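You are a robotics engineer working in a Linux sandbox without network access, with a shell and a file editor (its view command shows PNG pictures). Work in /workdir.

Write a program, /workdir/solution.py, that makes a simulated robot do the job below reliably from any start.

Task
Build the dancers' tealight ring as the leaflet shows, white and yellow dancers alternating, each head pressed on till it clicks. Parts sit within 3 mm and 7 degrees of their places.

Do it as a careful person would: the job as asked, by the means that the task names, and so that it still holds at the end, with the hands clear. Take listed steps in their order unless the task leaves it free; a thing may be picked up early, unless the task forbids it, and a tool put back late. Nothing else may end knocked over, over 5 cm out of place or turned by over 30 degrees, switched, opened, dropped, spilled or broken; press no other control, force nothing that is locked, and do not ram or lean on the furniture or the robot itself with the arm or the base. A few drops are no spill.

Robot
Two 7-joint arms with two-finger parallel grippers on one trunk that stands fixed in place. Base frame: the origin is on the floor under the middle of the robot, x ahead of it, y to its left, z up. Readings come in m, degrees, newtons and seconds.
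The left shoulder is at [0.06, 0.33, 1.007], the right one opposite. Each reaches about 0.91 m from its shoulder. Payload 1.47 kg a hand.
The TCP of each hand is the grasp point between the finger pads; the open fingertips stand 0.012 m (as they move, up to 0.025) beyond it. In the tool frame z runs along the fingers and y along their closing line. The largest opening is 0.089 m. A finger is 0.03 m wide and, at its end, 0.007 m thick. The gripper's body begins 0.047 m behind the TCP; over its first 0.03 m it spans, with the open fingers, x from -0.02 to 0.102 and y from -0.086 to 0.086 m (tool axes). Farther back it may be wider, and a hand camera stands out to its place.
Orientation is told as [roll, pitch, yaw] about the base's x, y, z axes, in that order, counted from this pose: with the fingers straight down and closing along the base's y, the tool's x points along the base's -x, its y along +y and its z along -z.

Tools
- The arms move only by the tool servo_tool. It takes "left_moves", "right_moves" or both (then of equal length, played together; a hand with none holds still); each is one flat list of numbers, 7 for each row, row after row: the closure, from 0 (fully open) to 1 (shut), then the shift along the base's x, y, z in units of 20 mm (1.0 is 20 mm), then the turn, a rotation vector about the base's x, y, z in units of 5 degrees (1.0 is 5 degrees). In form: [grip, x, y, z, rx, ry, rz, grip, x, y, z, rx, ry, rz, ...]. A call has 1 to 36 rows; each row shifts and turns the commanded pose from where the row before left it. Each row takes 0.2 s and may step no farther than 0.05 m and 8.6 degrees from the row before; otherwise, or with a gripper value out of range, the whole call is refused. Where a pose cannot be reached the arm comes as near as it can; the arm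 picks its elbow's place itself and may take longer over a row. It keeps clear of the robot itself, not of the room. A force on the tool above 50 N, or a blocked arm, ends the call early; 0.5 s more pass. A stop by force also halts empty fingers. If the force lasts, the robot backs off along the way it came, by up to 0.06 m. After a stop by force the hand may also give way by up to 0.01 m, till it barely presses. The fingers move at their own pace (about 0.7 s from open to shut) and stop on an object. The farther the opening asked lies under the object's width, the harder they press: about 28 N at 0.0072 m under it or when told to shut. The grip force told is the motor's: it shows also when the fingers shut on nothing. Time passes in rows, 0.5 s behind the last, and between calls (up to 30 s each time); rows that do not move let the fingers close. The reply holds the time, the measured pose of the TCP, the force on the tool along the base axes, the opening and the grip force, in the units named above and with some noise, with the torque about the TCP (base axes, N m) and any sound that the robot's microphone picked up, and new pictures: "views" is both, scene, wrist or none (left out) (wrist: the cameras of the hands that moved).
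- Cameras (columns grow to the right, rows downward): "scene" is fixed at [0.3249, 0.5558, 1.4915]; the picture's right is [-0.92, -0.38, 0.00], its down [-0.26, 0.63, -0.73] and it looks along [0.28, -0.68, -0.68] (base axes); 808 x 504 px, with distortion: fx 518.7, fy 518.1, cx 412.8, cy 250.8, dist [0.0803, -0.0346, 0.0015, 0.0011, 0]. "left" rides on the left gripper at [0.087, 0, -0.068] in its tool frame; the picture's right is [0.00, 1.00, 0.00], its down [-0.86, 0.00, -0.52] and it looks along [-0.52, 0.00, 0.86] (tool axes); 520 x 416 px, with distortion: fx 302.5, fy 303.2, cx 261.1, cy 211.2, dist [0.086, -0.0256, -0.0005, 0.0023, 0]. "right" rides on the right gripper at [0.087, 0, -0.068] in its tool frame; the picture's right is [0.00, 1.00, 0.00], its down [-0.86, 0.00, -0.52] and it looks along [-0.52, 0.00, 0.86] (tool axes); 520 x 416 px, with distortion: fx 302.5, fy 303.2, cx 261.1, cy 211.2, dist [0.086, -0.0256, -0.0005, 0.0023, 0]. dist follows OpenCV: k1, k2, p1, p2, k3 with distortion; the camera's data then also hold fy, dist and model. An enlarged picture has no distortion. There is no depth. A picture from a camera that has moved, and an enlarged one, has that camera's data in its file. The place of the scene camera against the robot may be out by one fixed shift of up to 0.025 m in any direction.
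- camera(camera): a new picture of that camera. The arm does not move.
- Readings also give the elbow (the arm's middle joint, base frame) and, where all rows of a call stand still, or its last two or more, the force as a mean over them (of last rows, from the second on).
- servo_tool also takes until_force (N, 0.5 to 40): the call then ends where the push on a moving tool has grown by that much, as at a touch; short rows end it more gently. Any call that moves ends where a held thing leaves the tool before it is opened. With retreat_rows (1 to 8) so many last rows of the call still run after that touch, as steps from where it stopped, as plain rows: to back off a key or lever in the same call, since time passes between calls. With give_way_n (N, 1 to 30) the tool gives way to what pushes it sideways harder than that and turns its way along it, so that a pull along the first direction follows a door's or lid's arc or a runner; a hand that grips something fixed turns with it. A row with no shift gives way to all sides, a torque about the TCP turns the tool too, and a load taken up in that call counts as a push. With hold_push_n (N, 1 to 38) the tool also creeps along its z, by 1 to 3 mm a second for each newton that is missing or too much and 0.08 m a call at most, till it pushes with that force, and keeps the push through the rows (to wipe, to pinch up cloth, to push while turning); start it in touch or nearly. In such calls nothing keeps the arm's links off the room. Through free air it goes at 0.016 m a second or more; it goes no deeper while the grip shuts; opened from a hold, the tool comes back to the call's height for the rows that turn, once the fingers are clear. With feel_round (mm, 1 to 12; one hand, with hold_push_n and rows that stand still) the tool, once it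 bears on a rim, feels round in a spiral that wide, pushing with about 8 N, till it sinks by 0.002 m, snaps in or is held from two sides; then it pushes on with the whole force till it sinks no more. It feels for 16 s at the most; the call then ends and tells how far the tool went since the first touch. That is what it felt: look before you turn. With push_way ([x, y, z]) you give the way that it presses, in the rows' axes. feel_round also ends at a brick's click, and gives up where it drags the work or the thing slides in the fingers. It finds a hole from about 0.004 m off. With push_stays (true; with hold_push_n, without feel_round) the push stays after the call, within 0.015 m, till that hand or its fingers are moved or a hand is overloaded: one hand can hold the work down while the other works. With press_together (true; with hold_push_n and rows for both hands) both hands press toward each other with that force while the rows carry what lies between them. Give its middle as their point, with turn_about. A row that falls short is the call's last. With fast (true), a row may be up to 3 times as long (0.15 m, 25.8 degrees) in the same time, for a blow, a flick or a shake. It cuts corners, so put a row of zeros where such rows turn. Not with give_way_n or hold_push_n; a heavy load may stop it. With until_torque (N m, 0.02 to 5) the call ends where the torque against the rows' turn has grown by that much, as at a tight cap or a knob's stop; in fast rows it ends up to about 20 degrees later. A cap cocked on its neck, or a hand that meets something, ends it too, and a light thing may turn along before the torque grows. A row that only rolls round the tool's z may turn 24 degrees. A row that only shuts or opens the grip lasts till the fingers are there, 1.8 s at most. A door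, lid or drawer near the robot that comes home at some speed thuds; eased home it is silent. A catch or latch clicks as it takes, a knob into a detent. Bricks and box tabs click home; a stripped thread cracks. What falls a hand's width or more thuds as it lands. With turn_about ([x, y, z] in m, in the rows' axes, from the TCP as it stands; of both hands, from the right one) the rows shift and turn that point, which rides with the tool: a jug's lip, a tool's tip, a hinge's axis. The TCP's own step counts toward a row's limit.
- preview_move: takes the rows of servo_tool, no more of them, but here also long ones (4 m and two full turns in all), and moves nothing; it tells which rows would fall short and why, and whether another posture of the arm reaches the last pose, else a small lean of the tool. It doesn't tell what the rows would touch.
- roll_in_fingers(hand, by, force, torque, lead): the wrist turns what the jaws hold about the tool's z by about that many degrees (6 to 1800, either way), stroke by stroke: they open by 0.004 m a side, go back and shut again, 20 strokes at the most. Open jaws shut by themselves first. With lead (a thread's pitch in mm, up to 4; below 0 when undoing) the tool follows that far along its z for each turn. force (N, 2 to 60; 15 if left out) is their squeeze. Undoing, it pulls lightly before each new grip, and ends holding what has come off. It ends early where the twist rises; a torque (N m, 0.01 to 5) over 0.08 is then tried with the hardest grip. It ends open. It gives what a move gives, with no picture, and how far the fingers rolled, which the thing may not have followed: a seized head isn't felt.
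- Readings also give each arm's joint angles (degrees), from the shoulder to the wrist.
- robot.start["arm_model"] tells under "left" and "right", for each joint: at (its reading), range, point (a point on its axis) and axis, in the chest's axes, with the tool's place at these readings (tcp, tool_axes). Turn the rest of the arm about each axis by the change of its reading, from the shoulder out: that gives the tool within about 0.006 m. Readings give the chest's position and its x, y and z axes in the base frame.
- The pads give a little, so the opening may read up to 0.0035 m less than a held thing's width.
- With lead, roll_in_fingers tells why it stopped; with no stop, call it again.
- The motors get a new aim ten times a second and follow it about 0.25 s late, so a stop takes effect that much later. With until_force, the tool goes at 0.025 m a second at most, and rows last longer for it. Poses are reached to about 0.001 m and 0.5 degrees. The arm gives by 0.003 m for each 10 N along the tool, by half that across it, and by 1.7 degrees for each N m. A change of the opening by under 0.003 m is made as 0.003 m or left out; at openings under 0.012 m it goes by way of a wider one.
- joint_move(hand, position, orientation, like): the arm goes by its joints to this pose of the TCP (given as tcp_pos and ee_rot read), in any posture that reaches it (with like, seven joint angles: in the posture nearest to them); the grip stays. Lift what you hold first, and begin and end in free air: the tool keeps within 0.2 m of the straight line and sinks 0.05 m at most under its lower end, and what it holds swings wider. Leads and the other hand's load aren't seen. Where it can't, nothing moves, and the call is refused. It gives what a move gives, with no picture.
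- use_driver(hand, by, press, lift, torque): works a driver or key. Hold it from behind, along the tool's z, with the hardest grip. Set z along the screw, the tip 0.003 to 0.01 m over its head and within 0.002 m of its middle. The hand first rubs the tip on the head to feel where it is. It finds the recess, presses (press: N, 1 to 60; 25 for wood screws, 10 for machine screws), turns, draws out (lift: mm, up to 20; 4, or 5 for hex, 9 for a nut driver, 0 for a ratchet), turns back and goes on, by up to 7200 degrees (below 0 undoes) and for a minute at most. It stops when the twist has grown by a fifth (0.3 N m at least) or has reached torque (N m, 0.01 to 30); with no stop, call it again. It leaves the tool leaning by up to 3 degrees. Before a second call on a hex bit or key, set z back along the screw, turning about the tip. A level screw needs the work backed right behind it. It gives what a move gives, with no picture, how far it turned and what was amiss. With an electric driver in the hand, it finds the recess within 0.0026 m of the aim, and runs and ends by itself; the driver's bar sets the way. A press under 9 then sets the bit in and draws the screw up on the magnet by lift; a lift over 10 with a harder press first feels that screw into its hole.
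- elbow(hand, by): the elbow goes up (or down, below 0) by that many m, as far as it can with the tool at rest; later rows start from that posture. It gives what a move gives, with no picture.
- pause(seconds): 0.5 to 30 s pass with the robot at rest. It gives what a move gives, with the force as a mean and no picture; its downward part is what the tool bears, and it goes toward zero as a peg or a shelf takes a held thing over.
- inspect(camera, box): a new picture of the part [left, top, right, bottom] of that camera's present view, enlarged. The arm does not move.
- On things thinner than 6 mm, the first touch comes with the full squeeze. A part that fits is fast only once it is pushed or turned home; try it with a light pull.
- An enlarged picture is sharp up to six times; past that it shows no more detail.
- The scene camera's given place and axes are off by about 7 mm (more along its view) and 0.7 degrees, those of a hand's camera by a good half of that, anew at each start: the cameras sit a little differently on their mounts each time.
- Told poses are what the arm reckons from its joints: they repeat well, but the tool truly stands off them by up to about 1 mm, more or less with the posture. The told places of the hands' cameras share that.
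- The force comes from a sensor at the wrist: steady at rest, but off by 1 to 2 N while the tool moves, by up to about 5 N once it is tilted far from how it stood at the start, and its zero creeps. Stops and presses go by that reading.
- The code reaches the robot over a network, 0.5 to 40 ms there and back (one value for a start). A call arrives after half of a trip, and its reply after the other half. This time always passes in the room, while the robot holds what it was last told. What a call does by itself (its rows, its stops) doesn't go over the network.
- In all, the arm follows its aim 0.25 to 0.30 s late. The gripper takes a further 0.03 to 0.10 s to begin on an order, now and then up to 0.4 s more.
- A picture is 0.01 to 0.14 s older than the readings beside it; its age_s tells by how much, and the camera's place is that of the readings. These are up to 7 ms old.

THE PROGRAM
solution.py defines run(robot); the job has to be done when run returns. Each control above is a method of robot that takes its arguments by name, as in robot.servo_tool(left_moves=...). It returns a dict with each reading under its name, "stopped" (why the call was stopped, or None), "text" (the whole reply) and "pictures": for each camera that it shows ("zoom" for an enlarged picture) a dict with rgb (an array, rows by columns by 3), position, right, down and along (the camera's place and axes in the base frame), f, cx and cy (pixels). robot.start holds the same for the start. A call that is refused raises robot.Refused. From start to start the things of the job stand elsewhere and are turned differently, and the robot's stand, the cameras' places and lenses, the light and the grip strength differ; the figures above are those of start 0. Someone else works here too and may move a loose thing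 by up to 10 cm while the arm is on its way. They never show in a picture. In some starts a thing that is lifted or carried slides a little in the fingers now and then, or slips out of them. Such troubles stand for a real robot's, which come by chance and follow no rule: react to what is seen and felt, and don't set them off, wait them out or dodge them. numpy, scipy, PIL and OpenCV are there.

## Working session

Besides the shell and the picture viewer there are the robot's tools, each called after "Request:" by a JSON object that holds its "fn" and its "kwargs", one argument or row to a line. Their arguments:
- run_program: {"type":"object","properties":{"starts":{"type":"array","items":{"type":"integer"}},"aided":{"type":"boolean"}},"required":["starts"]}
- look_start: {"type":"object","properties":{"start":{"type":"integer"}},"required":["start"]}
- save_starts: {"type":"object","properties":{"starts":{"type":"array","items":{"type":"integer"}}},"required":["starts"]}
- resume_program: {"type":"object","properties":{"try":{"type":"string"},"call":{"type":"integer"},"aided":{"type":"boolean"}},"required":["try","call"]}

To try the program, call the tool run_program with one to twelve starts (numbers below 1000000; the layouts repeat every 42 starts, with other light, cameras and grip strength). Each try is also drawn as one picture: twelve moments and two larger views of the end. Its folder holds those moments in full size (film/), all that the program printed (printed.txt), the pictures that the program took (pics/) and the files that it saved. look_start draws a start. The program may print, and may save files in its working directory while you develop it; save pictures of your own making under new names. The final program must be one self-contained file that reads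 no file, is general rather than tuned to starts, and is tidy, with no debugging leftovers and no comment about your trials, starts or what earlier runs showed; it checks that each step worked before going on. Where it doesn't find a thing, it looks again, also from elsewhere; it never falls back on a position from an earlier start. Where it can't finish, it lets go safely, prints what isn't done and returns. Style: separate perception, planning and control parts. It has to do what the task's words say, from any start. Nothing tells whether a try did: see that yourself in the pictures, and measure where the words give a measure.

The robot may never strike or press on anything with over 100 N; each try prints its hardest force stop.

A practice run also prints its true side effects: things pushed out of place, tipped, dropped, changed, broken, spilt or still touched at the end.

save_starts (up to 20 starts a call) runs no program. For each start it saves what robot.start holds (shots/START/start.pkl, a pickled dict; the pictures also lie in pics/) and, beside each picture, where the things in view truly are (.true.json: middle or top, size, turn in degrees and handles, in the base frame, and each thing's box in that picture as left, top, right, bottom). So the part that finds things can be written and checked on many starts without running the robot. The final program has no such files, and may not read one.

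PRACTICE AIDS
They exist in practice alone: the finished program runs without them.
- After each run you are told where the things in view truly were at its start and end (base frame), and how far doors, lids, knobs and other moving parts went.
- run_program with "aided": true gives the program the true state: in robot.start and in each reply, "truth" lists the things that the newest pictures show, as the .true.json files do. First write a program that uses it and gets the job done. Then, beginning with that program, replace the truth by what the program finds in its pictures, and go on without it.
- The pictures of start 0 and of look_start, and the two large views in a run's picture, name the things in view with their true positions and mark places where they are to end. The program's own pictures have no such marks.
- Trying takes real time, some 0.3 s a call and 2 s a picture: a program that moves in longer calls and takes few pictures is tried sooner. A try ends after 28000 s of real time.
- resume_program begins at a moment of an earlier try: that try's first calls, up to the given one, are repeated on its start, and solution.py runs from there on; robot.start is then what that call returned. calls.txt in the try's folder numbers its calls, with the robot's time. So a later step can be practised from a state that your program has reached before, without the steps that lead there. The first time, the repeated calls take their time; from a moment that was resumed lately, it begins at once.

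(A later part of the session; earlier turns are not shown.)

```bash
cd /workdir; ls; cat build.sh; wc -l src/*; cat src/a_base.py src/b_shapes.py
```

```text
build.sh
dev.py
dv.py
exp1.py
exp2.py
exp3.py
exp4.py
geo.py
kin.py
lib0.py
lib1.py
mont.py
pics
proto.py
runs
short.sh
shots
solution.py
src
start0
t1.py
t2.py
t3.py
t4.py
t5.py
t_cal.py
cd /workdir; cat src/[a-z]_*.py > ${1:-solution.py}
  112 src/a_base.py
  309 src/b_shapes.py
  264 src/c_view.py
  166 src/d_survey.py
  269 src/f_plan.py
  114 src/g_control.py
 1234 total
"""Builds the dancers' tealight ring with two arms, guided by the cameras on the hands.

The file has five parts: shapes, perception, planning, control and the job itself.
Lengths are in metres and, unless a name says otherwise, angles in degrees.
"""
import collections
import copy
import functools
import itertools

import cv2
import numpy as np
from scipy.spatial.transform import Rotation

MM = 0.001
X_AXIS, Y_AXIS, UP = np.eye(3)
FINGERS_DOWN = np.diag([-1.0, 1.0, -1.0])


class Trouble(Exception):
    """A step did not work out; the job looks again and tries anew."""


class Dropped(Trouble):
    """A held part has left the fingers."""


def unit(vector):
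    vector = np.asarray(vector, float)
    return vector / np.maximum(np.linalg.norm(vector, axis=-1, keepdims=True), 1e-12)


def spin(vector):
    """The rotation matrix of a rotation vector given in radians."""
    return cv2.Rodrigues(np.asarray(vector, float))[0]


def turn(axis, degrees):
    return spin(unit(axis) * np.radians(degrees))


def turn_between(start, end):
    """The rotation vector, in degrees, that takes one orientation to another."""
    return Rotation.from_matrix(end @ start.T).as_rotvec(degrees=True)


def swing_onto(start, end):
    """The shortest rotation that takes one direction to another."""
    axis = np.cross(start, end)
    if np.linalg.norm(axis) < 1e-9:
        return np.eye(3) if np.dot(start, end) > 0 else turn(square_to(start), 180)
    return spin(unit(axis) * np.arctan2(np.linalg.norm(axis), np.dot(start, end)))


def square_to(direction):
    return unit(np.cross(direction, X_AXIS if abs(direction[0]) < 0.7 else Y_AXIS))


def angle_between(a, b):
    return float(np.degrees(np.arccos(np.clip(unit(a) @ unit(b), -1, 1))))


def heading(degrees):
    radians = np.radians(degrees)
    return np.stack([np.cos(radians), np.sin(radians), np.zeros_like(radians)], axis=-1)


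def bearing(vector):
    return float(np.degrees(np.arctan2(vector[1], vector[0])))


def wrap(degrees, period=360.0):
    return (degrees + period / 2) % period - period / 2


def at_height(point, z):
    return np.array([point[0], point[1], z], float)


def apart(a, b):
    """The distance of two points as seen from above."""
    return float(np.hypot(a[0] - b[0], a[1] - b[1]))


class Pose:
    """A place and an orientation."""

    def __init__(self, pos=(0, 0, 0), rot=None):
        self.pos = np.array(pos, float)
        self.rot = np.eye(3) if rot is None else np.array(rot, float)

    def __matmul__(self, other):
        return Pose(self.pos + self.rot @ other.pos, self.rot @ other.rot)

    def inverse(self):
        return Pose(-self.rot.T @ self.pos, self.rot.T)

    def to_world(self, points):
        return np.asarray(points, float) @ self.rot.T + self.pos

    def to_local(self, points):
        return (np.asarray(points, float) - self.pos) @ self.rot

    def shifted(self, shift):
        return Pose(self.pos + shift, self.rot)

    def turned(self, rot, about):
        return Pose(about + rot @ (self.pos - about), rot @ self.rot)

    @property
    def axis(self):
        return self.rot[:, 2]


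# ======================================================================================
# Shapes: the parts, the leaflet and the hand. A part's origin is the middle of its foot.
# ======================================================================================

TABLE = 0.740
MAT = TABLE + 8 * MM
CLUTTER = TABLE + 105 * MM


def ring(radius, z, count):
    """Points on a level circle, with its directions there."""
    angles = np.arange(count) * 360 / count
    return heading(angles) * radius + UP * z, heading(angles + 90)


def dotted(starts, ends, step):
    """Points spread on straight pieces, with the pieces' directions."""
    starts, ways = np.asarray(starts, float), np.subtract(ends, starts)
    counts = np.maximum(1, np.linalg.norm(ways, axis=1) // step).astype(int)
    piece = np.repeat(np.arange(len(starts)), counts)
    share = np.concatenate([(np.arange(count) + 0.5) / count for count in counts])
    return starts[piece] + share[:, None] * ways[piece], unit(ways)[piece]


def dotted_loop(corners, step):
    return dotted(corners, np.roll(corners, -1, axis=0), step)


def joined(pieces):
    return tuple(np.concatenate(column) for column in zip(*pieces))


def silhouette(vertices, eye, count):
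    """The outline of a convex body as seen from the eye."""
    rays = vertices - eye
    ahead = unit(rays.mean(axis=0))
    right = square_to(ahead)
    flat = rays @ np.array([right, np.cross(ahead, right)]).T / (rays @ ahead)[:, None]
    loop = cv2.convexHull(flat.astype(np.float32), returnPoints=False)[:, 0]
    loop = np.append(loop, loop[0])
    run = np.append(0, np.cumsum(np.linalg.norm(np.diff(flat[loop], axis=0), axis=1)))

    def at(shares):
        return np.stack([np.interp(shares % 1 * run[-1], run, column)
                         for column in vertices[loop].T], axis=1)

    shares = np.arange(count) / count
    return at(shares), unit(at(shares + 0.2 / count) - at(shares - 0.2 / count))


def lathe(profile, count):
    return np.concatenate([ring(radius * MM, z * MM, count)[0] for radius, z in profile])


def box_skin(low, high, step):
    """Points on the faces of a box."""
    sides = [np.linspace(a, b, int(np.ceil((b - a) / step)) + 1) for a, b in zip(low, high)]
    grid = np.stack(np.meshgrid(*sides, indexing="ij"), axis=-1).reshape(-1, 3)
    return grid[(np.isclose(grid, low) | np.isclose(grid, high)).any(axis=1)]


class Shape:
    """What the cameras and the planner need to know of a thing.

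    edges(eye) gives the points and directions of the lines seen from a place. spots(eye)
    gives points of the thing's main colour and, if it has one, of its second. tints bounds
    these colours: the logarithms of red and of blue over green, less the table top's.
    """

    def __init__(self, name, width, height, cloud, tints):
        self.name, self.width, self.height = name, width * MM, height * MM
        self.cloud, self.tints = cloud, np.array(tints, float).reshape(-1, 2, 2)
        self.middle = UP * self.height / 2

    def leaning(self):
        return [turn(heading(way), 14) @ rot for way in range(0, 360, 45) for rot in self.standing()]

    def resting(self, rot):
        """The pose, turned so, on a floor at height zero with the middle over the origin."""
        return Pose(at_height(-rot @ self.middle, -(self.cloud @ rot[2]).min()), rot)


class Round(Shape):
    """A turned part, given in mm by its outline, the circles on its top and a tip on it."""

    def __init__(self, name, outline, circles, tints, spot_radius, tip=()):
        corners = np.array([(0, 0, 0), *((r, 0, z) for r, z in (*outline, *tip)),
                            (0, 0, (tip or outline)[-1][1])], float)
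        dense = np.vstack([corners, dotted(corners[:-1], corners[1:], 2.0)[0]])
        cloud = np.concatenate([ring(r * MM, z * MM, max(1, int(3.2 * r)))[0] for r, _, z in dense])
        super().__init__(name, 2 * corners[:, 0].max(), outline[-1][1], cloud, tints)
        self.body = lathe(outline, 60)
        self.tip = lathe(tip, 16) if tip else None
        self.circles, self.spot_radius = circles, spot_radius * MM

    def edges(self, eye):
        pieces = [silhouette(self.body, eye, 56)]
        if eye[2] > self.height:
            pieces += [ring(radius * MM, self.height, 36) for radius in self.circles]
            if self.tip is not None:
                pieces.append(silhouette(self.tip, eye, 10))
        return joined(pieces)

    def spots(self, eye):
        ahead = unit(eye - self.middle)
        body = self.middle + ring(self.spot_radius, 0, 8)[0] @ swing_onto(UP, ahead).T
        if self.tip is None or eye[2] < self.height:
            return [body]
        return [body, ring(MM, self.height + 8 * MM, 4)[0]]

    def standing(self):
        return [np.eye(3)]

    def toppled(self):
        return [turn(heading(yaw), 90) for yaw in range(0, 360, 15)] + [turn(X_AXIS, 180)]


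class Disc(Shape):
    SLOT_RADIUS, SLOT_LENGTH, SLOT_WIDTH = 61.1 * MM, 24.6 * MM, 8.55 * MM
    RECESS_RADIUS, DEPTH = 23.35 * MM, 10 * MM

    def __init__(self):
        outline = [(80, 0), (80, 18), *((radius, 18) for radius in range(78, 23, -2))]
        super().__init__("disc", 160, 18, lathe(outline, 240), [(0.45, 1.2), (-0.3, 0.05)])
        half = np.array([(1, 1, 0), (-1, 1, 0), (-1, -1, 0), (1, -1, 0)]) / 2
        mouth = half * (self.SLOT_LENGTH, self.SLOT_WIDTH, 0) + UP * self.DEPTH
        self.lines = joined([ring(self.width / 2, self.height, 72),
                             ring(self.RECESS_RADIUS, self.height, 30),
                             *(dotted_loop(self.slot(k).to_world(mouth), 2.7 * MM)
                               for k in range(6))])

    def slot(self, index):
        """The pose of a dancer that stands in this slot."""
        foot = at_height(heading(60.0 * index) * self.SLOT_RADIUS, self.height - self.DEPTH)
        return Pose(foot, turn(UP, 60.0 * index + 90))

    def edges(self, eye):
        return self.lines

    def spots(self, eye):
        return [ring(42 * MM, self.height, 12)[0]]

    def standing(self):
        return [turn(UP, yaw) for yaw in range(0, 60, 5)]


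class Dancer(Shape):
    """A flat figure: x runs along its width, y through its thickness."""

    THICKNESS, SHOULDERS = 8 * MM, 76 * MM
    HALF_OUTLINE = [(12, 0), (12, 10), (16, 10), (16, 14), (8.1, 14), (8.9, 30), (15.8, 30),
                    (11, 39), (25.9, 58.6), (15.8, 76)]
    ARM_WINDOW = [(9.1, 41.8), (21.4, 58.8), (13.6, 72), (2.5, 53)]
    LEG_WINDOW = [(4.1, 14), (4.9, 30), (-4.9, 30), (-4.1, 14)]
    INLAYS = [[(9.6, 33.4), (0, 49), (-9.6, 33.4)], [(9.6, 72.6), (-9.6, 72.6), (0, 57)]]

    def __init__(self, name, tints):
        def mirrored(corners):
            return [(-x, z) for x, z in reversed(corners)]

        def in_space(corners):
            return np.array([(x, 0, z) for x, z in corners]) * MM

        outline = self.HALF_OUTLINE + mirrored(self.HALF_OUTLINE)
        cuts = [outline, self.ARM_WINDOW, mirrored(self.ARM_WINDOW), self.LEG_WINDOW]
        self.solid = np.zeros((400, 320), np.uint8)
        cv2.fillPoly(self.solid, [np.rint(np.array(cut) * 4 + (160, 40)).astype(np.int32)
                                  for cut in cuts], 1)
        self.solid = cv2.erode(self.solid, np.ones((3, 3), np.uint8))
        self.cut = joined([dotted_loop(in_space(cut), 4 * MM) for cut in cuts])
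        self.inlay = joined([dotted_loop(in_space(inlay), 3 * MM) for inlay in self.INLAYS])
        self.side = Y_AXIS * self.THICKNESS / 2
        corners = in_space(outline)
        self.across = dotted(corners - self.side, corners + self.side, 2.6 * MM)
        self.peg = lathe([(2.5, 76), (2.5, 84.5), (1.8, 86.3), (0.5, 87)], 16)
        rim = np.vstack([corners, dotted_loop(corners, 1.5 * MM)[0]])
        cloud = np.vstack([rim + share * self.side for share in (-1, -0.5, 0, 0.5, 1)] + [self.peg])
        super().__init__(name, 52, 87, cloud, tints)

    def edges(self, eye):
        near = self.side * np.sign(eye[1])
        pieces = [(self.cut[0] + near, self.cut[1]), (self.cut[0] - near, self.cut[1]), self.across]
        if abs(eye[1]) > 0.15 * np.linalg.norm(eye - self.middle):
            pieces.append((self.inlay[0] + near, self.inlay[1]))
        peg = silhouette(self.peg, eye, 14)
        points, ways = joined(pieces + [tuple(column[peg[0][:, 2] > 78 * MM] for column in peg)])
        seen = ~self.hides(points, eye)
        return points[seen], ways[seen]

    def hides(self, points, eye):
        steps = np.geomspace(1 * MM, 70 * MM, 22)[:, None]
        path = points[:, None] + unit(eye - points)[:, None] * steps
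        columns = np.clip(path[..., 0] / MM * 4 + 160.5, 0, 319).astype(int)
        rows = np.clip(path[..., 2] / MM * 4 + 40.5, 0, 399).astype(int)
        within = np.abs(path[..., 1]) < self.THICKNESS / 2 + 1e-6
        return (within & (self.solid[rows, columns] > 0)).any(axis=1)

    def spots(self, eye):
        upper = np.array([(6, 0, 75), (12, 0, 75), (17.5, 0, 69), (21, 0, 63)]) * MM
        near = self.side * np.sign(eye[1])
        body = np.vstack([upper, upper * (-1, 1, 1)]) + near / 2
        if abs(eye[1]) < 0.3 * np.linalg.norm(eye - self.middle):
            return [body]
        return [body, np.array([(0, 0, 68), (0, 0, 66), (0, 0, 40), (0, 0, 38)]) * MM + near]

    def standing(self):
        return [turn(UP, yaw) for yaw in range(0, 180, 10)]

    def toppled(self):
        return [turn(UP, yaw) @ turn(X_AXIS, 90) for yaw in range(0, 360, 10)]


class Leaflet(Shape):
    """The stand's sloping sheet: y runs along its lower edge and x points behind it."""

    SHEET, LEAN = (0.42, 0.30), 30

    def __init__(self):
        width, length = self.SHEET
        rise = turn(Y_AXIS, self.LEAN) @ UP * length
        self.corners = np.array([Y_AXIS * width / 2 * side + rise * top
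                                 for side, top in ((1, 0), (-1, 0), (-1, 1), (1, 1))])
        across, up = np.meshgrid(np.arange(-width / 2, width / 2, 1.4 * MM), np.linspace(0, 1, 200))
        sheet = across.reshape(-1, 1) * Y_AXIS + up.reshape(-1, 1) * rise
        prop = sheet * (-1, 1, 1) + X_AXIS * 2 * rise[0]
        super().__init__("leaflet", width / MM, rise[2] / MM, np.vstack([sheet, prop]),
                         [(0.04, 0.2), (-0.1, 0.06)])
        self.lines = dotted_loop(self.corners, 12 * MM)

    def edges(self, eye):
        return self.lines

    def spots(self, eye):
        centre = self.corners.mean(axis=0)
        return [centre + 0.93 * (dotted_loop(self.corners, 50 * MM)[0] - centre)]

    def standing(self):
        return [turn(UP, yaw) for yaw in range(-45, 46, 3)]


DISC, LEAFLET = Disc(), Leaflet()
HOLDER = Round("holder", [(22, 0), (22.8, 1), (22.8, 24)], [22.8, 19.8],
               [(0.05, 0.8), (-2.5, -0.35)], 16)
TEALIGHT = Round("tealight", [(18.9, 0), (18.9, 24)], [18.9],
                 [(0.035, 0.2), (-0.16, 0.04), (0.15, 0.8), (-2.0, -0.2)], 12,
                 tip=[(2.5, 24), (4.35, 30.5), (0.2, 45)])
TUBE = Round("tube", [(26.5, 0), (26.5, 75)], [26.5, 24.4], [(0.04, 0.5), (-0.55, -0.07)], 21)
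HEAD = Round("head", [(5.2, 0), (8, 2.2), (9.5, 5.4), (9.5, 13.6), (8, 16.8), (5.2, 19)], [],
             [(0.13, 0.34), (-0.42, -0.12)], 4)
WHITE = Dancer("white dancer", [(0.0, 0.25), (-0.18, 0.06), (0.2, 1.5), (-0.4, 0.1)])
YELLOW = Dancer("yellow dancer", [(0.05, 0.5), (-2.5, -0.45), (-1.5, 0.03), (-1.0, 0.1)])
NEEDED = {HOLDER: 1, TEALIGHT: 1, TUBE: 1, WHITE: 3, YELLOW: 3, HEAD: 6}


class Thing:
    """A shape at a pose; score tells how well the pictures bore it out."""

    def __init__(self, shape, pose, score=0.0):
        self.shape, self.pose, self.score = shape, pose, score

    @property
    def middle(self):
        return self.pose.to_world(self.shape.middle)

    @property
    def cloud(self):
        return self.pose.to_world(self.shape.cloud)

    @property
    def lean(self):
        return angle_between(self.pose.axis, UP)


WIDEST = 0.0888
CAMERA = Pose((0.087, 0, -0.068), np.array([(0, 1, 0), (-0.857, 0, -0.515), (-0.515, 0, 0.857)]).T)


def fingertips(opening):
    """How far the fingertips stand beyond the tool's point; they swing on 55 mm links."""
    return float(np.sqrt(0.055 ** 2 - (opening / 2 - 0.009) ** 2) - 0.030)


def finger_boxes(opening):
    """Boxes round both fingers and their links, in the tool's frame, each as two corners."""
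    pad, tip = opening / 2 / MM, fingertips(opening) / MM
    boxes = [((-12, pad, tip - 3), (12, pad + 7, tip)),
             ((-16, pad, tip - 45), (16, pad + 7, tip - 3)),
             ((-9, pad + 7, tip - 45), (9, pad + 14, tip - 8)),
             ((-16, pad, tip - 70), (16, pad + 23, tip - 40)),
             ((-12, 10, -75), (12, pad + 36, tip - 54)),
             ((-12, 10, -80), (12, 62 + 0.56 * pad, -38))]
    boxes = np.array(boxes) * MM
    return np.concatenate([boxes, np.sort(boxes * (1, -1, 1), axis=1)])


BODY_BOXES = np.array([((-31, -55, -150), (41, 55, -44)), ((-60, -24, -120), (-27, 24, -76)),
                       ((66, -28, -105), (106, 28, -58)), ((30, -12, -150), (90, 12, -90))]) * MM


@functools.lru_cache(maxsize=None)
def hand_points(opening):
    """Points on the hand's skin, in the tool's frame, and which of them are off the fingers."""
    boxes = finger_boxes(opening)
    slim = boxes[:, 1, 2] > 0
    fingers = np.vstack([box_skin(*box, 6 * MM) for box in boxes[slim]])
    body = np.vstack([box_skin(*box, 15 * MM) for box in (*boxes[~slim], *BODY_BOXES)])
    return np.vstack([fingers, body]), np.arange(len(fingers) + len(body)) >= len(fingers)
```

```bash
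cd /workdir; cat src/c_view.py src/d_survey.py
```

```text
# ======================================================================================
# Perception: shapes are laid over the hands' pictures and moved till their edges agree.
# ======================================================================================

class Eye:
    """What has been learnt of one hand's camera: how it sits, and how it shows the table."""

    def __init__(self):
        self.mount = Pose()
        self.table_tint = np.zeros(2)


class View:
    """One picture with its lens, and the hand that took it."""

    def __init__(self, picture, eye, tool, opening):
        axes = np.array([picture[name] for name in ("right", "down", "along")], float).T
        told = Pose(picture["position"], Rotation.from_matrix(axes).as_matrix())
        self.eye, self.tool, self.on_tool = eye, tool, tool.inverse() @ told
        self.rgb = np.asarray(picture["rgb"], np.float32)
        self.focal = np.array([picture["f"], picture.get("fy", picture["f"])])
        self.centre = np.array([picture["cx"], picture["cy"]])
        self.bend = np.array(picture.get("dist", np.zeros(5)), float)
        self.fields = {}
        self.free = np.ones(self.rgb.shape[:2], np.uint8)
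        for low, high in finger_boxes(opening):
            self.cover(tool.to_world(box_skin(low - 3 * MM, high + 3 * MM, 0.02)))

    @property
    def pose(self):
        return self.tool @ self.on_tool @ self.eye.mount

    def cover(self, points):
        """Rules out the part of the picture that a convex body hides."""
        local = self.pose.to_local(points)
        local = local[local[:, 2] > 15 * MM]
        if len(local) > 2:
            hull = cv2.convexHull(np.rint(self.pixels(local)).astype(np.int32))
            cv2.fillConvexPoly(self.free, hull, 0)

    def behind(self, clouds):
        view = copy.copy(self)
        view.free = self.free.copy()
        for cloud in clouds:
            view.cover(cloud)
        return view

    def from_hand(self, tool):
        """The same lens on the hand in another pose, for working out where things will show."""
        view = copy.copy(self)
        view.tool = tool
        return view

    def between_fingers(self):
        """The view for what its own hand holds, which the fingers do not hide."""
        view = copy.copy(self)
        view.free = np.ones_like(self.free)
        return view

    def pixels(self, local):
        depth = np.maximum(local[..., 2], 1e-3)
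        x, y = local[..., 0] / depth, local[..., 1] / depth
        if self.bend.any():
            k1, k2, p1, p2 = self.bend[:4]
            square = np.minimum(x * x + y * y, 2.0)
            gain = 1 + square * (k1 + k2 * square)
            x, y = (x * gain + 2 * p1 * x * y + p2 * (square + 2 * x * x),
                    y * gain + 2 * p2 * x * y + p1 * (square + 2 * y * y))
        return np.stack([x, y], axis=-1) * self.focal + self.centre

    def project(self, points):
        return self.pixels(self.pose.to_local(points))

    def cells(self, pixels):
        """The nearest rows and columns, and which of the pixels are in plain sight."""
        height, width = self.free.shape
        columns = np.clip(pixels[..., 0] + 0.5, 0, width - 1).astype(np.intp)
        rows = np.clip(pixels[..., 1] + 0.5, 0, height - 1).astype(np.intp)
        inside = (columns > 1) & (columns < width - 2) & (rows > 1) & (rows < height - 2)
        return rows, columns, inside & (self.free[rows, columns] > 0)

    def scale(self, point):
        """Pixels to the metre at a point."""
        return self.focal[0] / max(self.pose.to_local(point)[2], 0.05)

    def sample(self, pixels):
        pixels = pixels.astype(np.float32)
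        return cv2.remap(self.rgb, pixels[..., 0], pixels[..., 1], cv2.INTER_CUBIC,
                         borderMode=cv2.BORDER_REPLICATE)

    def tints(self, points):
        """The colour at the points, measured against the table's, and which are in sight."""
        if "tint" not in self.fields:
            light = np.log(cv2.GaussianBlur(self.rgb, (0, 0), 1.0) + 4)
            self.fields["tint"] = light[..., ::2] - light[..., 1:2]
        rows, columns, seen = self.cells(self.project(points))
        return self.fields["tint"][rows, columns] - self.eye.table_tint, seen

    def grain(self, blur):
        """How the lines run near each pixel: their normal's doubled angle as a complex number."""
        blur = max(0.7, round(blur * 2) / 2)
        if blur not in self.fields:
            light = cv2.GaussianBlur(np.log(self.rgb + 25), (0, 0), 0.4 + 0.25 * blur)
            dx, dy = (cv2.Scharr(light, cv2.CV_32F, *order) / 32 for order in ((1, 0), (0, 1)))
            xx, yy, xy = (cv2.GaussianBlur((a * b).sum(axis=2), (0, 0), blur)
                          for a, b in ((dx, dx), (dy, dy), (dx, dy)))
            self.fields[blur] = (xx - yy + 2j * xy) / (xx + yy + 4e-4 / (1 + blur))
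        return self.fields[blur]

    def lines_at(self, local, ways):
        """The pixels of points on lines, in the camera's frame, and the lines' normals there."""
        pixels = self.pixels(local)
        along = unit(self.pixels(local + 1e-4 * ways) - pixels)
        return pixels, along[:, ::-1] * (-1, 1)

    def edge_offsets(self, pixels, normals, reach):
        """How far along each normal the likeliest edge lies, and where there is one."""
        steps = np.arange(-np.ceil(reach) - 1.5, np.ceil(reach) + 1.6, 0.5)
        track = pixels[:, None] + steps[:, None] * normals[:, None]
        sideways = normals[:, None, ::-1] * (-1, 1)
        colours = sum(self.sample(track + k * sideways) for k in (-1.2, 0, 1.2)) / 3
        slope = np.linalg.norm(colours[:, 2:] - colours[:, :-2], axis=2)
        before, here, after = slope[:, :-2], slope[:, 1:-1], slope[:, 2:]
        steps = steps[2:-2]
        worth = np.sqrt(here) * np.exp(-(steps / reach) ** 2 / 2)
        worth[(here <= before) | (here < after) | (here < 3)] = 0
        best = np.arange(len(pixels)), worth.argmax(axis=1)
        curve = np.minimum(before[best] - 2 * here[best] + after[best], -1e-6)
        offsets = steps[best[1]] + np.clip((before[best] - after[best]) / curve, -1, 1) / 4
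        return offsets, (worth[best] > 0) & self.cells(pixels)[2]


def agreement(shape, views, pose, shifts, slack, most=400):
    """For each shift of a pose, how well the shape's edges run along lines in the pictures.

    1 is a perfect match and 0 is chance; slack is how far off an edge may lie.
    """
    total, weight = np.zeros(len(shifts)), np.zeros(len(shifts))
    central = pose.shifted(shifts.mean(axis=0))
    for view in views:
        camera = view.pose
        on_camera = camera.inverse() @ central
        points, ways = shape.edges(central.to_local(camera.pos))
        keep = np.linspace(0, len(points) - 1, min(most, len(points))).astype(int)
        local = on_camera.to_world(points[keep])
        _, normals = view.lines_at(local, ways[keep] @ on_camera.rot.T)
        moves = (shifts - shifts.mean(axis=0)) @ camera.rot
        rows, columns, seen = view.cells(view.pixels(local + moves[:, None]))
        field = view.grain(slack * view.scale(central.to_world(shape.middle)))
        match = (field[rows, columns] * (normals[:, 0] - 1j * normals[:, 1]) ** 2).real
        total += (match * seen).mean(axis=1)
        weight += seen.mean(axis=1)
    return total / np.maximum(weight + 0.05, 0.5)


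def coloured(shape, views, pose, shifts):
    """For each shift of a pose, the share of the shape's spots that have the right colour."""
    right, count = np.zeros((2, len(shape.tints), len(shifts)))
    central = pose.shifted(shifts.mean(axis=0))
    for view in views:
        for k, spots in enumerate(shape.spots(central.to_local(view.pose.pos))):
            tints, seen = view.tints(pose.to_world(spots) + shifts[:, None])
            fitting = ((tints >= shape.tints[k, :, 0]) & (tints <= shape.tints[k, :, 1])).all(axis=-1)
            right[k] += (fitting & seen).sum(axis=1)
            count[k] += seen.sum(axis=1)
    shares = right / np.maximum(count, 4)
    shares[1:][count[1:] < 4] = 1
    return shares.min(axis=0)


NO_SHIFT = np.zeros((1, 3))


def judged(shape, views, pose, slack=0.5 * MM):
    """The thing at a pose, scored by its edges; the wrong colour lowers the score."""
    edges = agreement(shape, views, pose, NO_SHIFT, slack)[0]
    colour = coloured(shape, views, pose, NO_SHIFT)[0]
    return Thing(shape, pose, float(edges * min(1.0, colour / 0.5)))


def align(shape, views, cameras, spreads, reaches):
    """Finds the numbers that lay a shape's edges best on the pictures' edges.

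    cameras(numbers) gives each view's camera in the shape's frame. spreads tells how far
    each number may stray from zero, and reaches how far edges are sought in each round.
    """
    spreads = np.asarray(spreads, float)
    loose = np.diag(spreads)[spreads > 0]
    state = np.zeros(len(loose))
    for reach in reaches:
        now = cameras(state @ loose)
        nudged = [cameras((state + 1e-3 * step) @ loose) for step in np.eye(len(loose))]
        slopes, gaps, bounds = [], [], []
        for k, view in enumerate(views):
            points, ways = shape.edges(now[k].pos)
            pixels, normals = view.lines_at(now[k].to_local(points), ways @ now[k].rot)
            span = np.clip(reach * view.focal[0] / np.linalg.norm(now[k].pos - shape.middle), 1.5, 25)
            offsets, found = view.edge_offsets(pixels, normals, span)
            moved = np.array([view.pixels(other[k].to_local(points)) for other in nudged])
            slopes.append(((moved - pixels) * normals).sum(axis=2).T[found] / 1e-3)
            gaps.append(offsets[found])
            bounds.append(np.full(found.sum(), span / 4))
        slopes, gaps, bounds = map(np.concatenate, (slopes, gaps, bounds))
        step = np.zeros(len(state))
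        for widen in (4, 2, 1, 1, 1):
            weights = 0.25 / ((widen * bounds) ** 2 + (gaps - slopes @ step) ** 2)
            step = np.linalg.solve(slopes.T * weights @ slopes + np.eye(len(state)),
                                   slopes.T @ (weights * gaps) - state)
        state += step
    return state @ loose


def refined(shape, views, pose, shift, twist, reach=3 * MM, axes=np.eye(3)):
    """Fits a thing's pose; shift and twist bound the change along and about the axes."""
    middle = pose.to_world(shape.middle)

    def changed(numbers):
        return pose.turned(spin(axes @ numbers[3:]), middle).shifted(axes @ numbers[:3])

    def cameras(numbers):
        back = changed(numbers).inverse()
        return [back @ place for place in places]

    places = [view.pose for view in views]
    spreads = np.append(np.ones(3) * shift, np.radians(np.ones(3) * twist))
    reaches = np.geomspace(reach, 0.5 * MM, 6).tolist() + [0.5 * MM]
    return judged(shape, views, changed(align(shape, views, cameras, spreads, reaches)))


def level_grid(low, high, step):
    xs, ys = np.meshgrid(np.arange(low[0], high[0], step), np.arange(low[1], high[1], step),
                         indexing="ij")
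    return np.stack([xs, ys, np.zeros_like(xs)], axis=-1)


def searched(shape, views, poses, low, high, step, count):
    """The best places, well apart, for a shape in any of the poses shifted over a rectangle."""
    found = []
    tile = 30 * step
    for corner in level_grid(low, high, tile).reshape(-1, 3):
        grid = level_grid(corner, np.minimum(corner[:2] + tile, high[:2]), step).reshape(-1, 3)
        for pose in poses:
            centre = pose.to_world(shape.middle) + grid.mean(axis=0)
            near = [view for view in views if angle_between(view.pose.axis, centre - view.pose.pos) < 55]
            shifts = grid[coloured(shape, near, pose, grid) > 0.35]
            if len(shifts):
                scores = agreement(shape, near, pose, shifts, 0.5 * step, most=70)
                found += [Thing(shape, pose.shifted(shifts[k]), scores[k])
                          for k in np.argsort(-scores)[:12]]
    return distinct(found, count, 4 * step)


def distinct(things, count, gap):
    """The best few things that lie at least a gap apart."""
    kept, middles = [], np.empty((0, 3))
    for thing in sorted(things, key=lambda thing: -thing.score):
        if len(kept) == count:
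            break
        if not (np.linalg.norm((middles - thing.middle)[:, :2], axis=1) < gap).any():
            kept.append(thing)
            middles = np.vstack([middles, thing.middle])
    return kept


CELL = 2 * MM
MAP_LOW, MAP_HIGH = np.array([0.0, -0.9]), np.array([1.3, 0.9])
MAP = level_grid(MAP_LOW, MAP_HIGH, CELL)
FOUND, SURE = 0.35, 0.5


def map_cells(points):
    cells = np.clip((points[..., :2] - MAP_LOW) / CELL + 0.5, 0, np.subtract(MAP.shape[:2], 1))
    return cells[..., 0].astype(np.intp), cells[..., 1].astype(np.intp)


def learn_table_tint(views):
    """The table is the greenest large area in a camera's pictures."""
    eye = views[0].eye
    points = level_grid((0.5, -0.45), (0.9, 0.6), 5 * MM).reshape(-1, 3) + UP * TABLE
    tints = np.vstack([tint[seen] for tint, seen in (view.tints(points) for view in views)])
    usual = np.median(tints[tints[:, 0] < np.percentile(tints[:, 0], 30)], axis=0)
    for _ in range(4):
        usual = np.median(tints[np.linalg.norm(tints - usual, axis=1) < 0.03], axis=0)
    eye.table_tint = eye.table_tint + usual


def tidied(mask, operation, size):
    kernel = cv2.getStructuringElement(cv2.MORPH_ELLIPSE, (int(size / CELL) | 1,) * 2)
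    return cv2.morphologyEx(mask.astype(np.uint8), operation, kernel)


def hulls(mask, least_area, merged=False):
    """Fills the convex outline of each large patch of a mask, or of all of them together."""
    patches = [patch for patch in cv2.findContours(mask, cv2.RETR_EXTERNAL, cv2.CHAIN_APPROX_SIMPLE)[0]
               if cv2.contourArea(patch) * CELL ** 2 > least_area]
    filled = np.zeros_like(mask)
    for patch in [np.vstack(patches)] if merged and patches else patches:
        cv2.fillConvexPoly(filled, cv2.convexHull(patch), 1)
    return filled > 0


class Table:
    """The table top, its mats, the rack's rails and the wall, mapped by their colours."""

    def __init__(self, views):
        votes = np.zeros((4, *MAP.shape[:2]))
        for view in views:
            tints, seen = view.tints(MAP + UP * (TABLE + MAT) / 2)
            red, blue = tints[..., 0], tints[..., 1]
            wooden = (red > 0.18) & (red < 0.48) & (blue < -0.17)
            votes += seen & np.array([seen, (abs(red) < 0.03) & (abs(blue) < 0.03), wooden,
                                      wooden & (red < 0.3) & (blue > -0.32)])
        bare, wooden, pale = votes[1:] > 0.45 * votes[0]
        self.top = hulls(tidied(bare, cv2.MORPH_OPEN, 10 * MM), 0.003, merged=True)
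        if not self.top.any():
            raise Trouble("the table is not in sight")
        self.low, self.high = MAP[self.top].min(axis=0), MAP[self.top].max(axis=0)
        wooden = tidied(wooden & self.top, cv2.MORPH_CLOSE, 6 * MM)
        mats = tidied(tidied(wooden, cv2.MORPH_OPEN, 60 * MM), cv2.MORPH_DILATE, 24 * MM) & wooden
        mats = tidied(tidied(mats, cv2.MORPH_CLOSE, 40 * MM), cv2.MORPH_OPEN, 26 * MM) > 0
        rails = tidied(tidied(pale & mats, cv2.MORPH_OPEN, 22 * MM), cv2.MORPH_CLOSE, 36 * MM) > 0
        self.ground = np.select([MAP[..., 1] < self.low[1] + 4 * MM, rails, mats, self.top],
                                [3.0, MAT + 10 * MM, MAT, TABLE], TABLE - 0.02).astype(np.float32)

    def floors(self, point, radius):
        """The heights on which a thing near this point may rest."""
        around = point + np.vstack([ring(radius, 0, 12)[0], np.zeros(3)])
        heights = np.unique(self.ground[map_cells(around)])
        return sorted({TABLE, MAT} | {float(z) for z in heights if MAT + MM < z < CLUTTER})


def hidden_by(views, things, point):
    """The views without what is covered by those things that stand before a point."""
    result = []
    for view in views:
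        eye = view.pose.pos
        sight = point - eye
        result.append(view.behind(
            thing.cloud[::5] for thing in things
            if thing.shape is not DISC and apart(thing.middle, eye) < apart(point, eye) + 0.01
            and (thing.middle - eye) @ sight < sight @ sight))
    return result


def placed(shape, rots, floors):
    return [shape.resting(rot).shifted(UP * floor) for rot in rots for floor in floors]


def find_large(shape, views, table, step, floors=(TABLE,)):
    """Finds the disc or the leaflet, which stand level on the table."""
    rough = searched(shape, views, placed(shape, shape.standing(), floors), table.low,
                     table.high + (0.1, 0, 0), step, 3)
    fits = [refined(shape, views, thing.pose, (0.01, 0.01, 0.002), (0.3, 0.3, 5), reach=1.5 * step)
            for thing in rough]
    fits = [judged(shape, views, fit.pose, slack=step / 2) for fit in fits]
    return max((fit for fit in fits if fit.score > FOUND), key=lambda fit: fit.score, default=None)


def find_parts(shape, views, low, high, rots, count):
    """Candidates for a loose part in a rectangle of the table, the likeliest first."""
    step = 2.5 * MM if shape is HEAD else 4 * MM
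    rough = searched(shape, views, placed(shape, rots, (TABLE, MAT)), low, high, step, 3 * count + 6)
    fits = [refined(shape, views, thing.pose, 4 * MM, 1 if shape is HEAD else 5, reach=step)
            for thing in rough if thing.score > 0.4 * FOUND]
    return distinct([fit for fit in fits if fit.score > FOUND], count + 3, 0.7 * shape.width)


def find_again(thing, views, floors, rots, radius):
    """The best fit near where a thing was thought to be, in any of the given attitudes."""
    shape = thing.shape
    corner = np.array([radius, radius, 0])
    step = max(1.5 * MM, radius / 15)
    rough = [hit for pose in placed(shape, rots, floors)
             for hit in searched(shape, views, [pose], thing.middle - corner, thing.middle + corner,
                                 step, 1)]
    rough = sorted(rough, key=lambda hit: -hit.score)[:6] + [thing]
    fits = [refined(shape, views, hit.pose, 3 * MM, 8, reach=1.2 * step) for hit in rough]
    return max(fits, key=lambda fit: fit.score)


def calibrate(views, disc):
    """Fits a camera's seat on its hand to views of the disc from all round; gives the disc."""
    eye = views[0].eye

    def disc_pose(numbers):
        return Pose(disc.pose.pos + numbers[6:9], spin(UP * numbers[9]) @ disc.pose.rot)

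    def mount(numbers):
        return Pose(numbers[:3], spin(numbers[3:6]))

    def cameras(numbers):
        back = disc_pose(numbers).inverse()
        return [back @ view.tool @ view.on_tool @ mount(numbers) for view in views]

    spreads = [4 * MM, 4 * MM, 7 * MM, 0.01, 0.01, 0.01, 0.01, 0.01, 0.5 * MM, 0.05]
    numbers = align(DISC, views, cameras, spreads, np.geomspace(9 * MM, 0.4 * MM, 12))
    eye.mount = mount(numbers)
    return min((judged(DISC, [view], disc_pose(numbers)) for view in views), key=lambda fit: fit.score)


def hole_darkness(view, head, end):
    """How much darker than its rim the middle of one end of a head looks, or None if averted."""
    centre = head.pose.to_world(UP * HEAD.height * end)
    outward = head.pose.axis * (2 * end - 1)
    if angle_between(outward, view.pose.pos - centre) > 68:
        return None
    inner, outer = (np.vstack([ring(radius * MM, HEAD.height * end, 24)[0] for radius in radii])
                    for radii in ((0.7, 1.4, 2.1), (4.4, 5.0)))
    pixels = [view.project(head.pose.to_world(points)) for points in (inner, outer)]
    if not view.cells(pixels[1])[2].all():
        return None
    middle, rim = (np.percentile(view.sample(spot[None]).sum(axis=2), 25) for spot in pixels)
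    return 1 - middle / max(rim, 1)


def with_hole_known(head, views):
    """The head with its foot at the hole's end, or None if the views show neither end."""
    darkness = [[dark for dark in (hole_darkness(view, head, end) for view in views)
                 if dark is not None] for end in (0, 1)]
    if not any(darkness):
        return None
    foot, top = (np.mean(values) - HOLE_DARKNESS if values else 0.0 for values in darkness)
    if foot >= top:
        return head
    return Thing(HEAD, head.pose.turned(turn(head.pose.rot[:, 0], 180), head.middle), head.score)


HOLE_DARKNESS = 0.2
```

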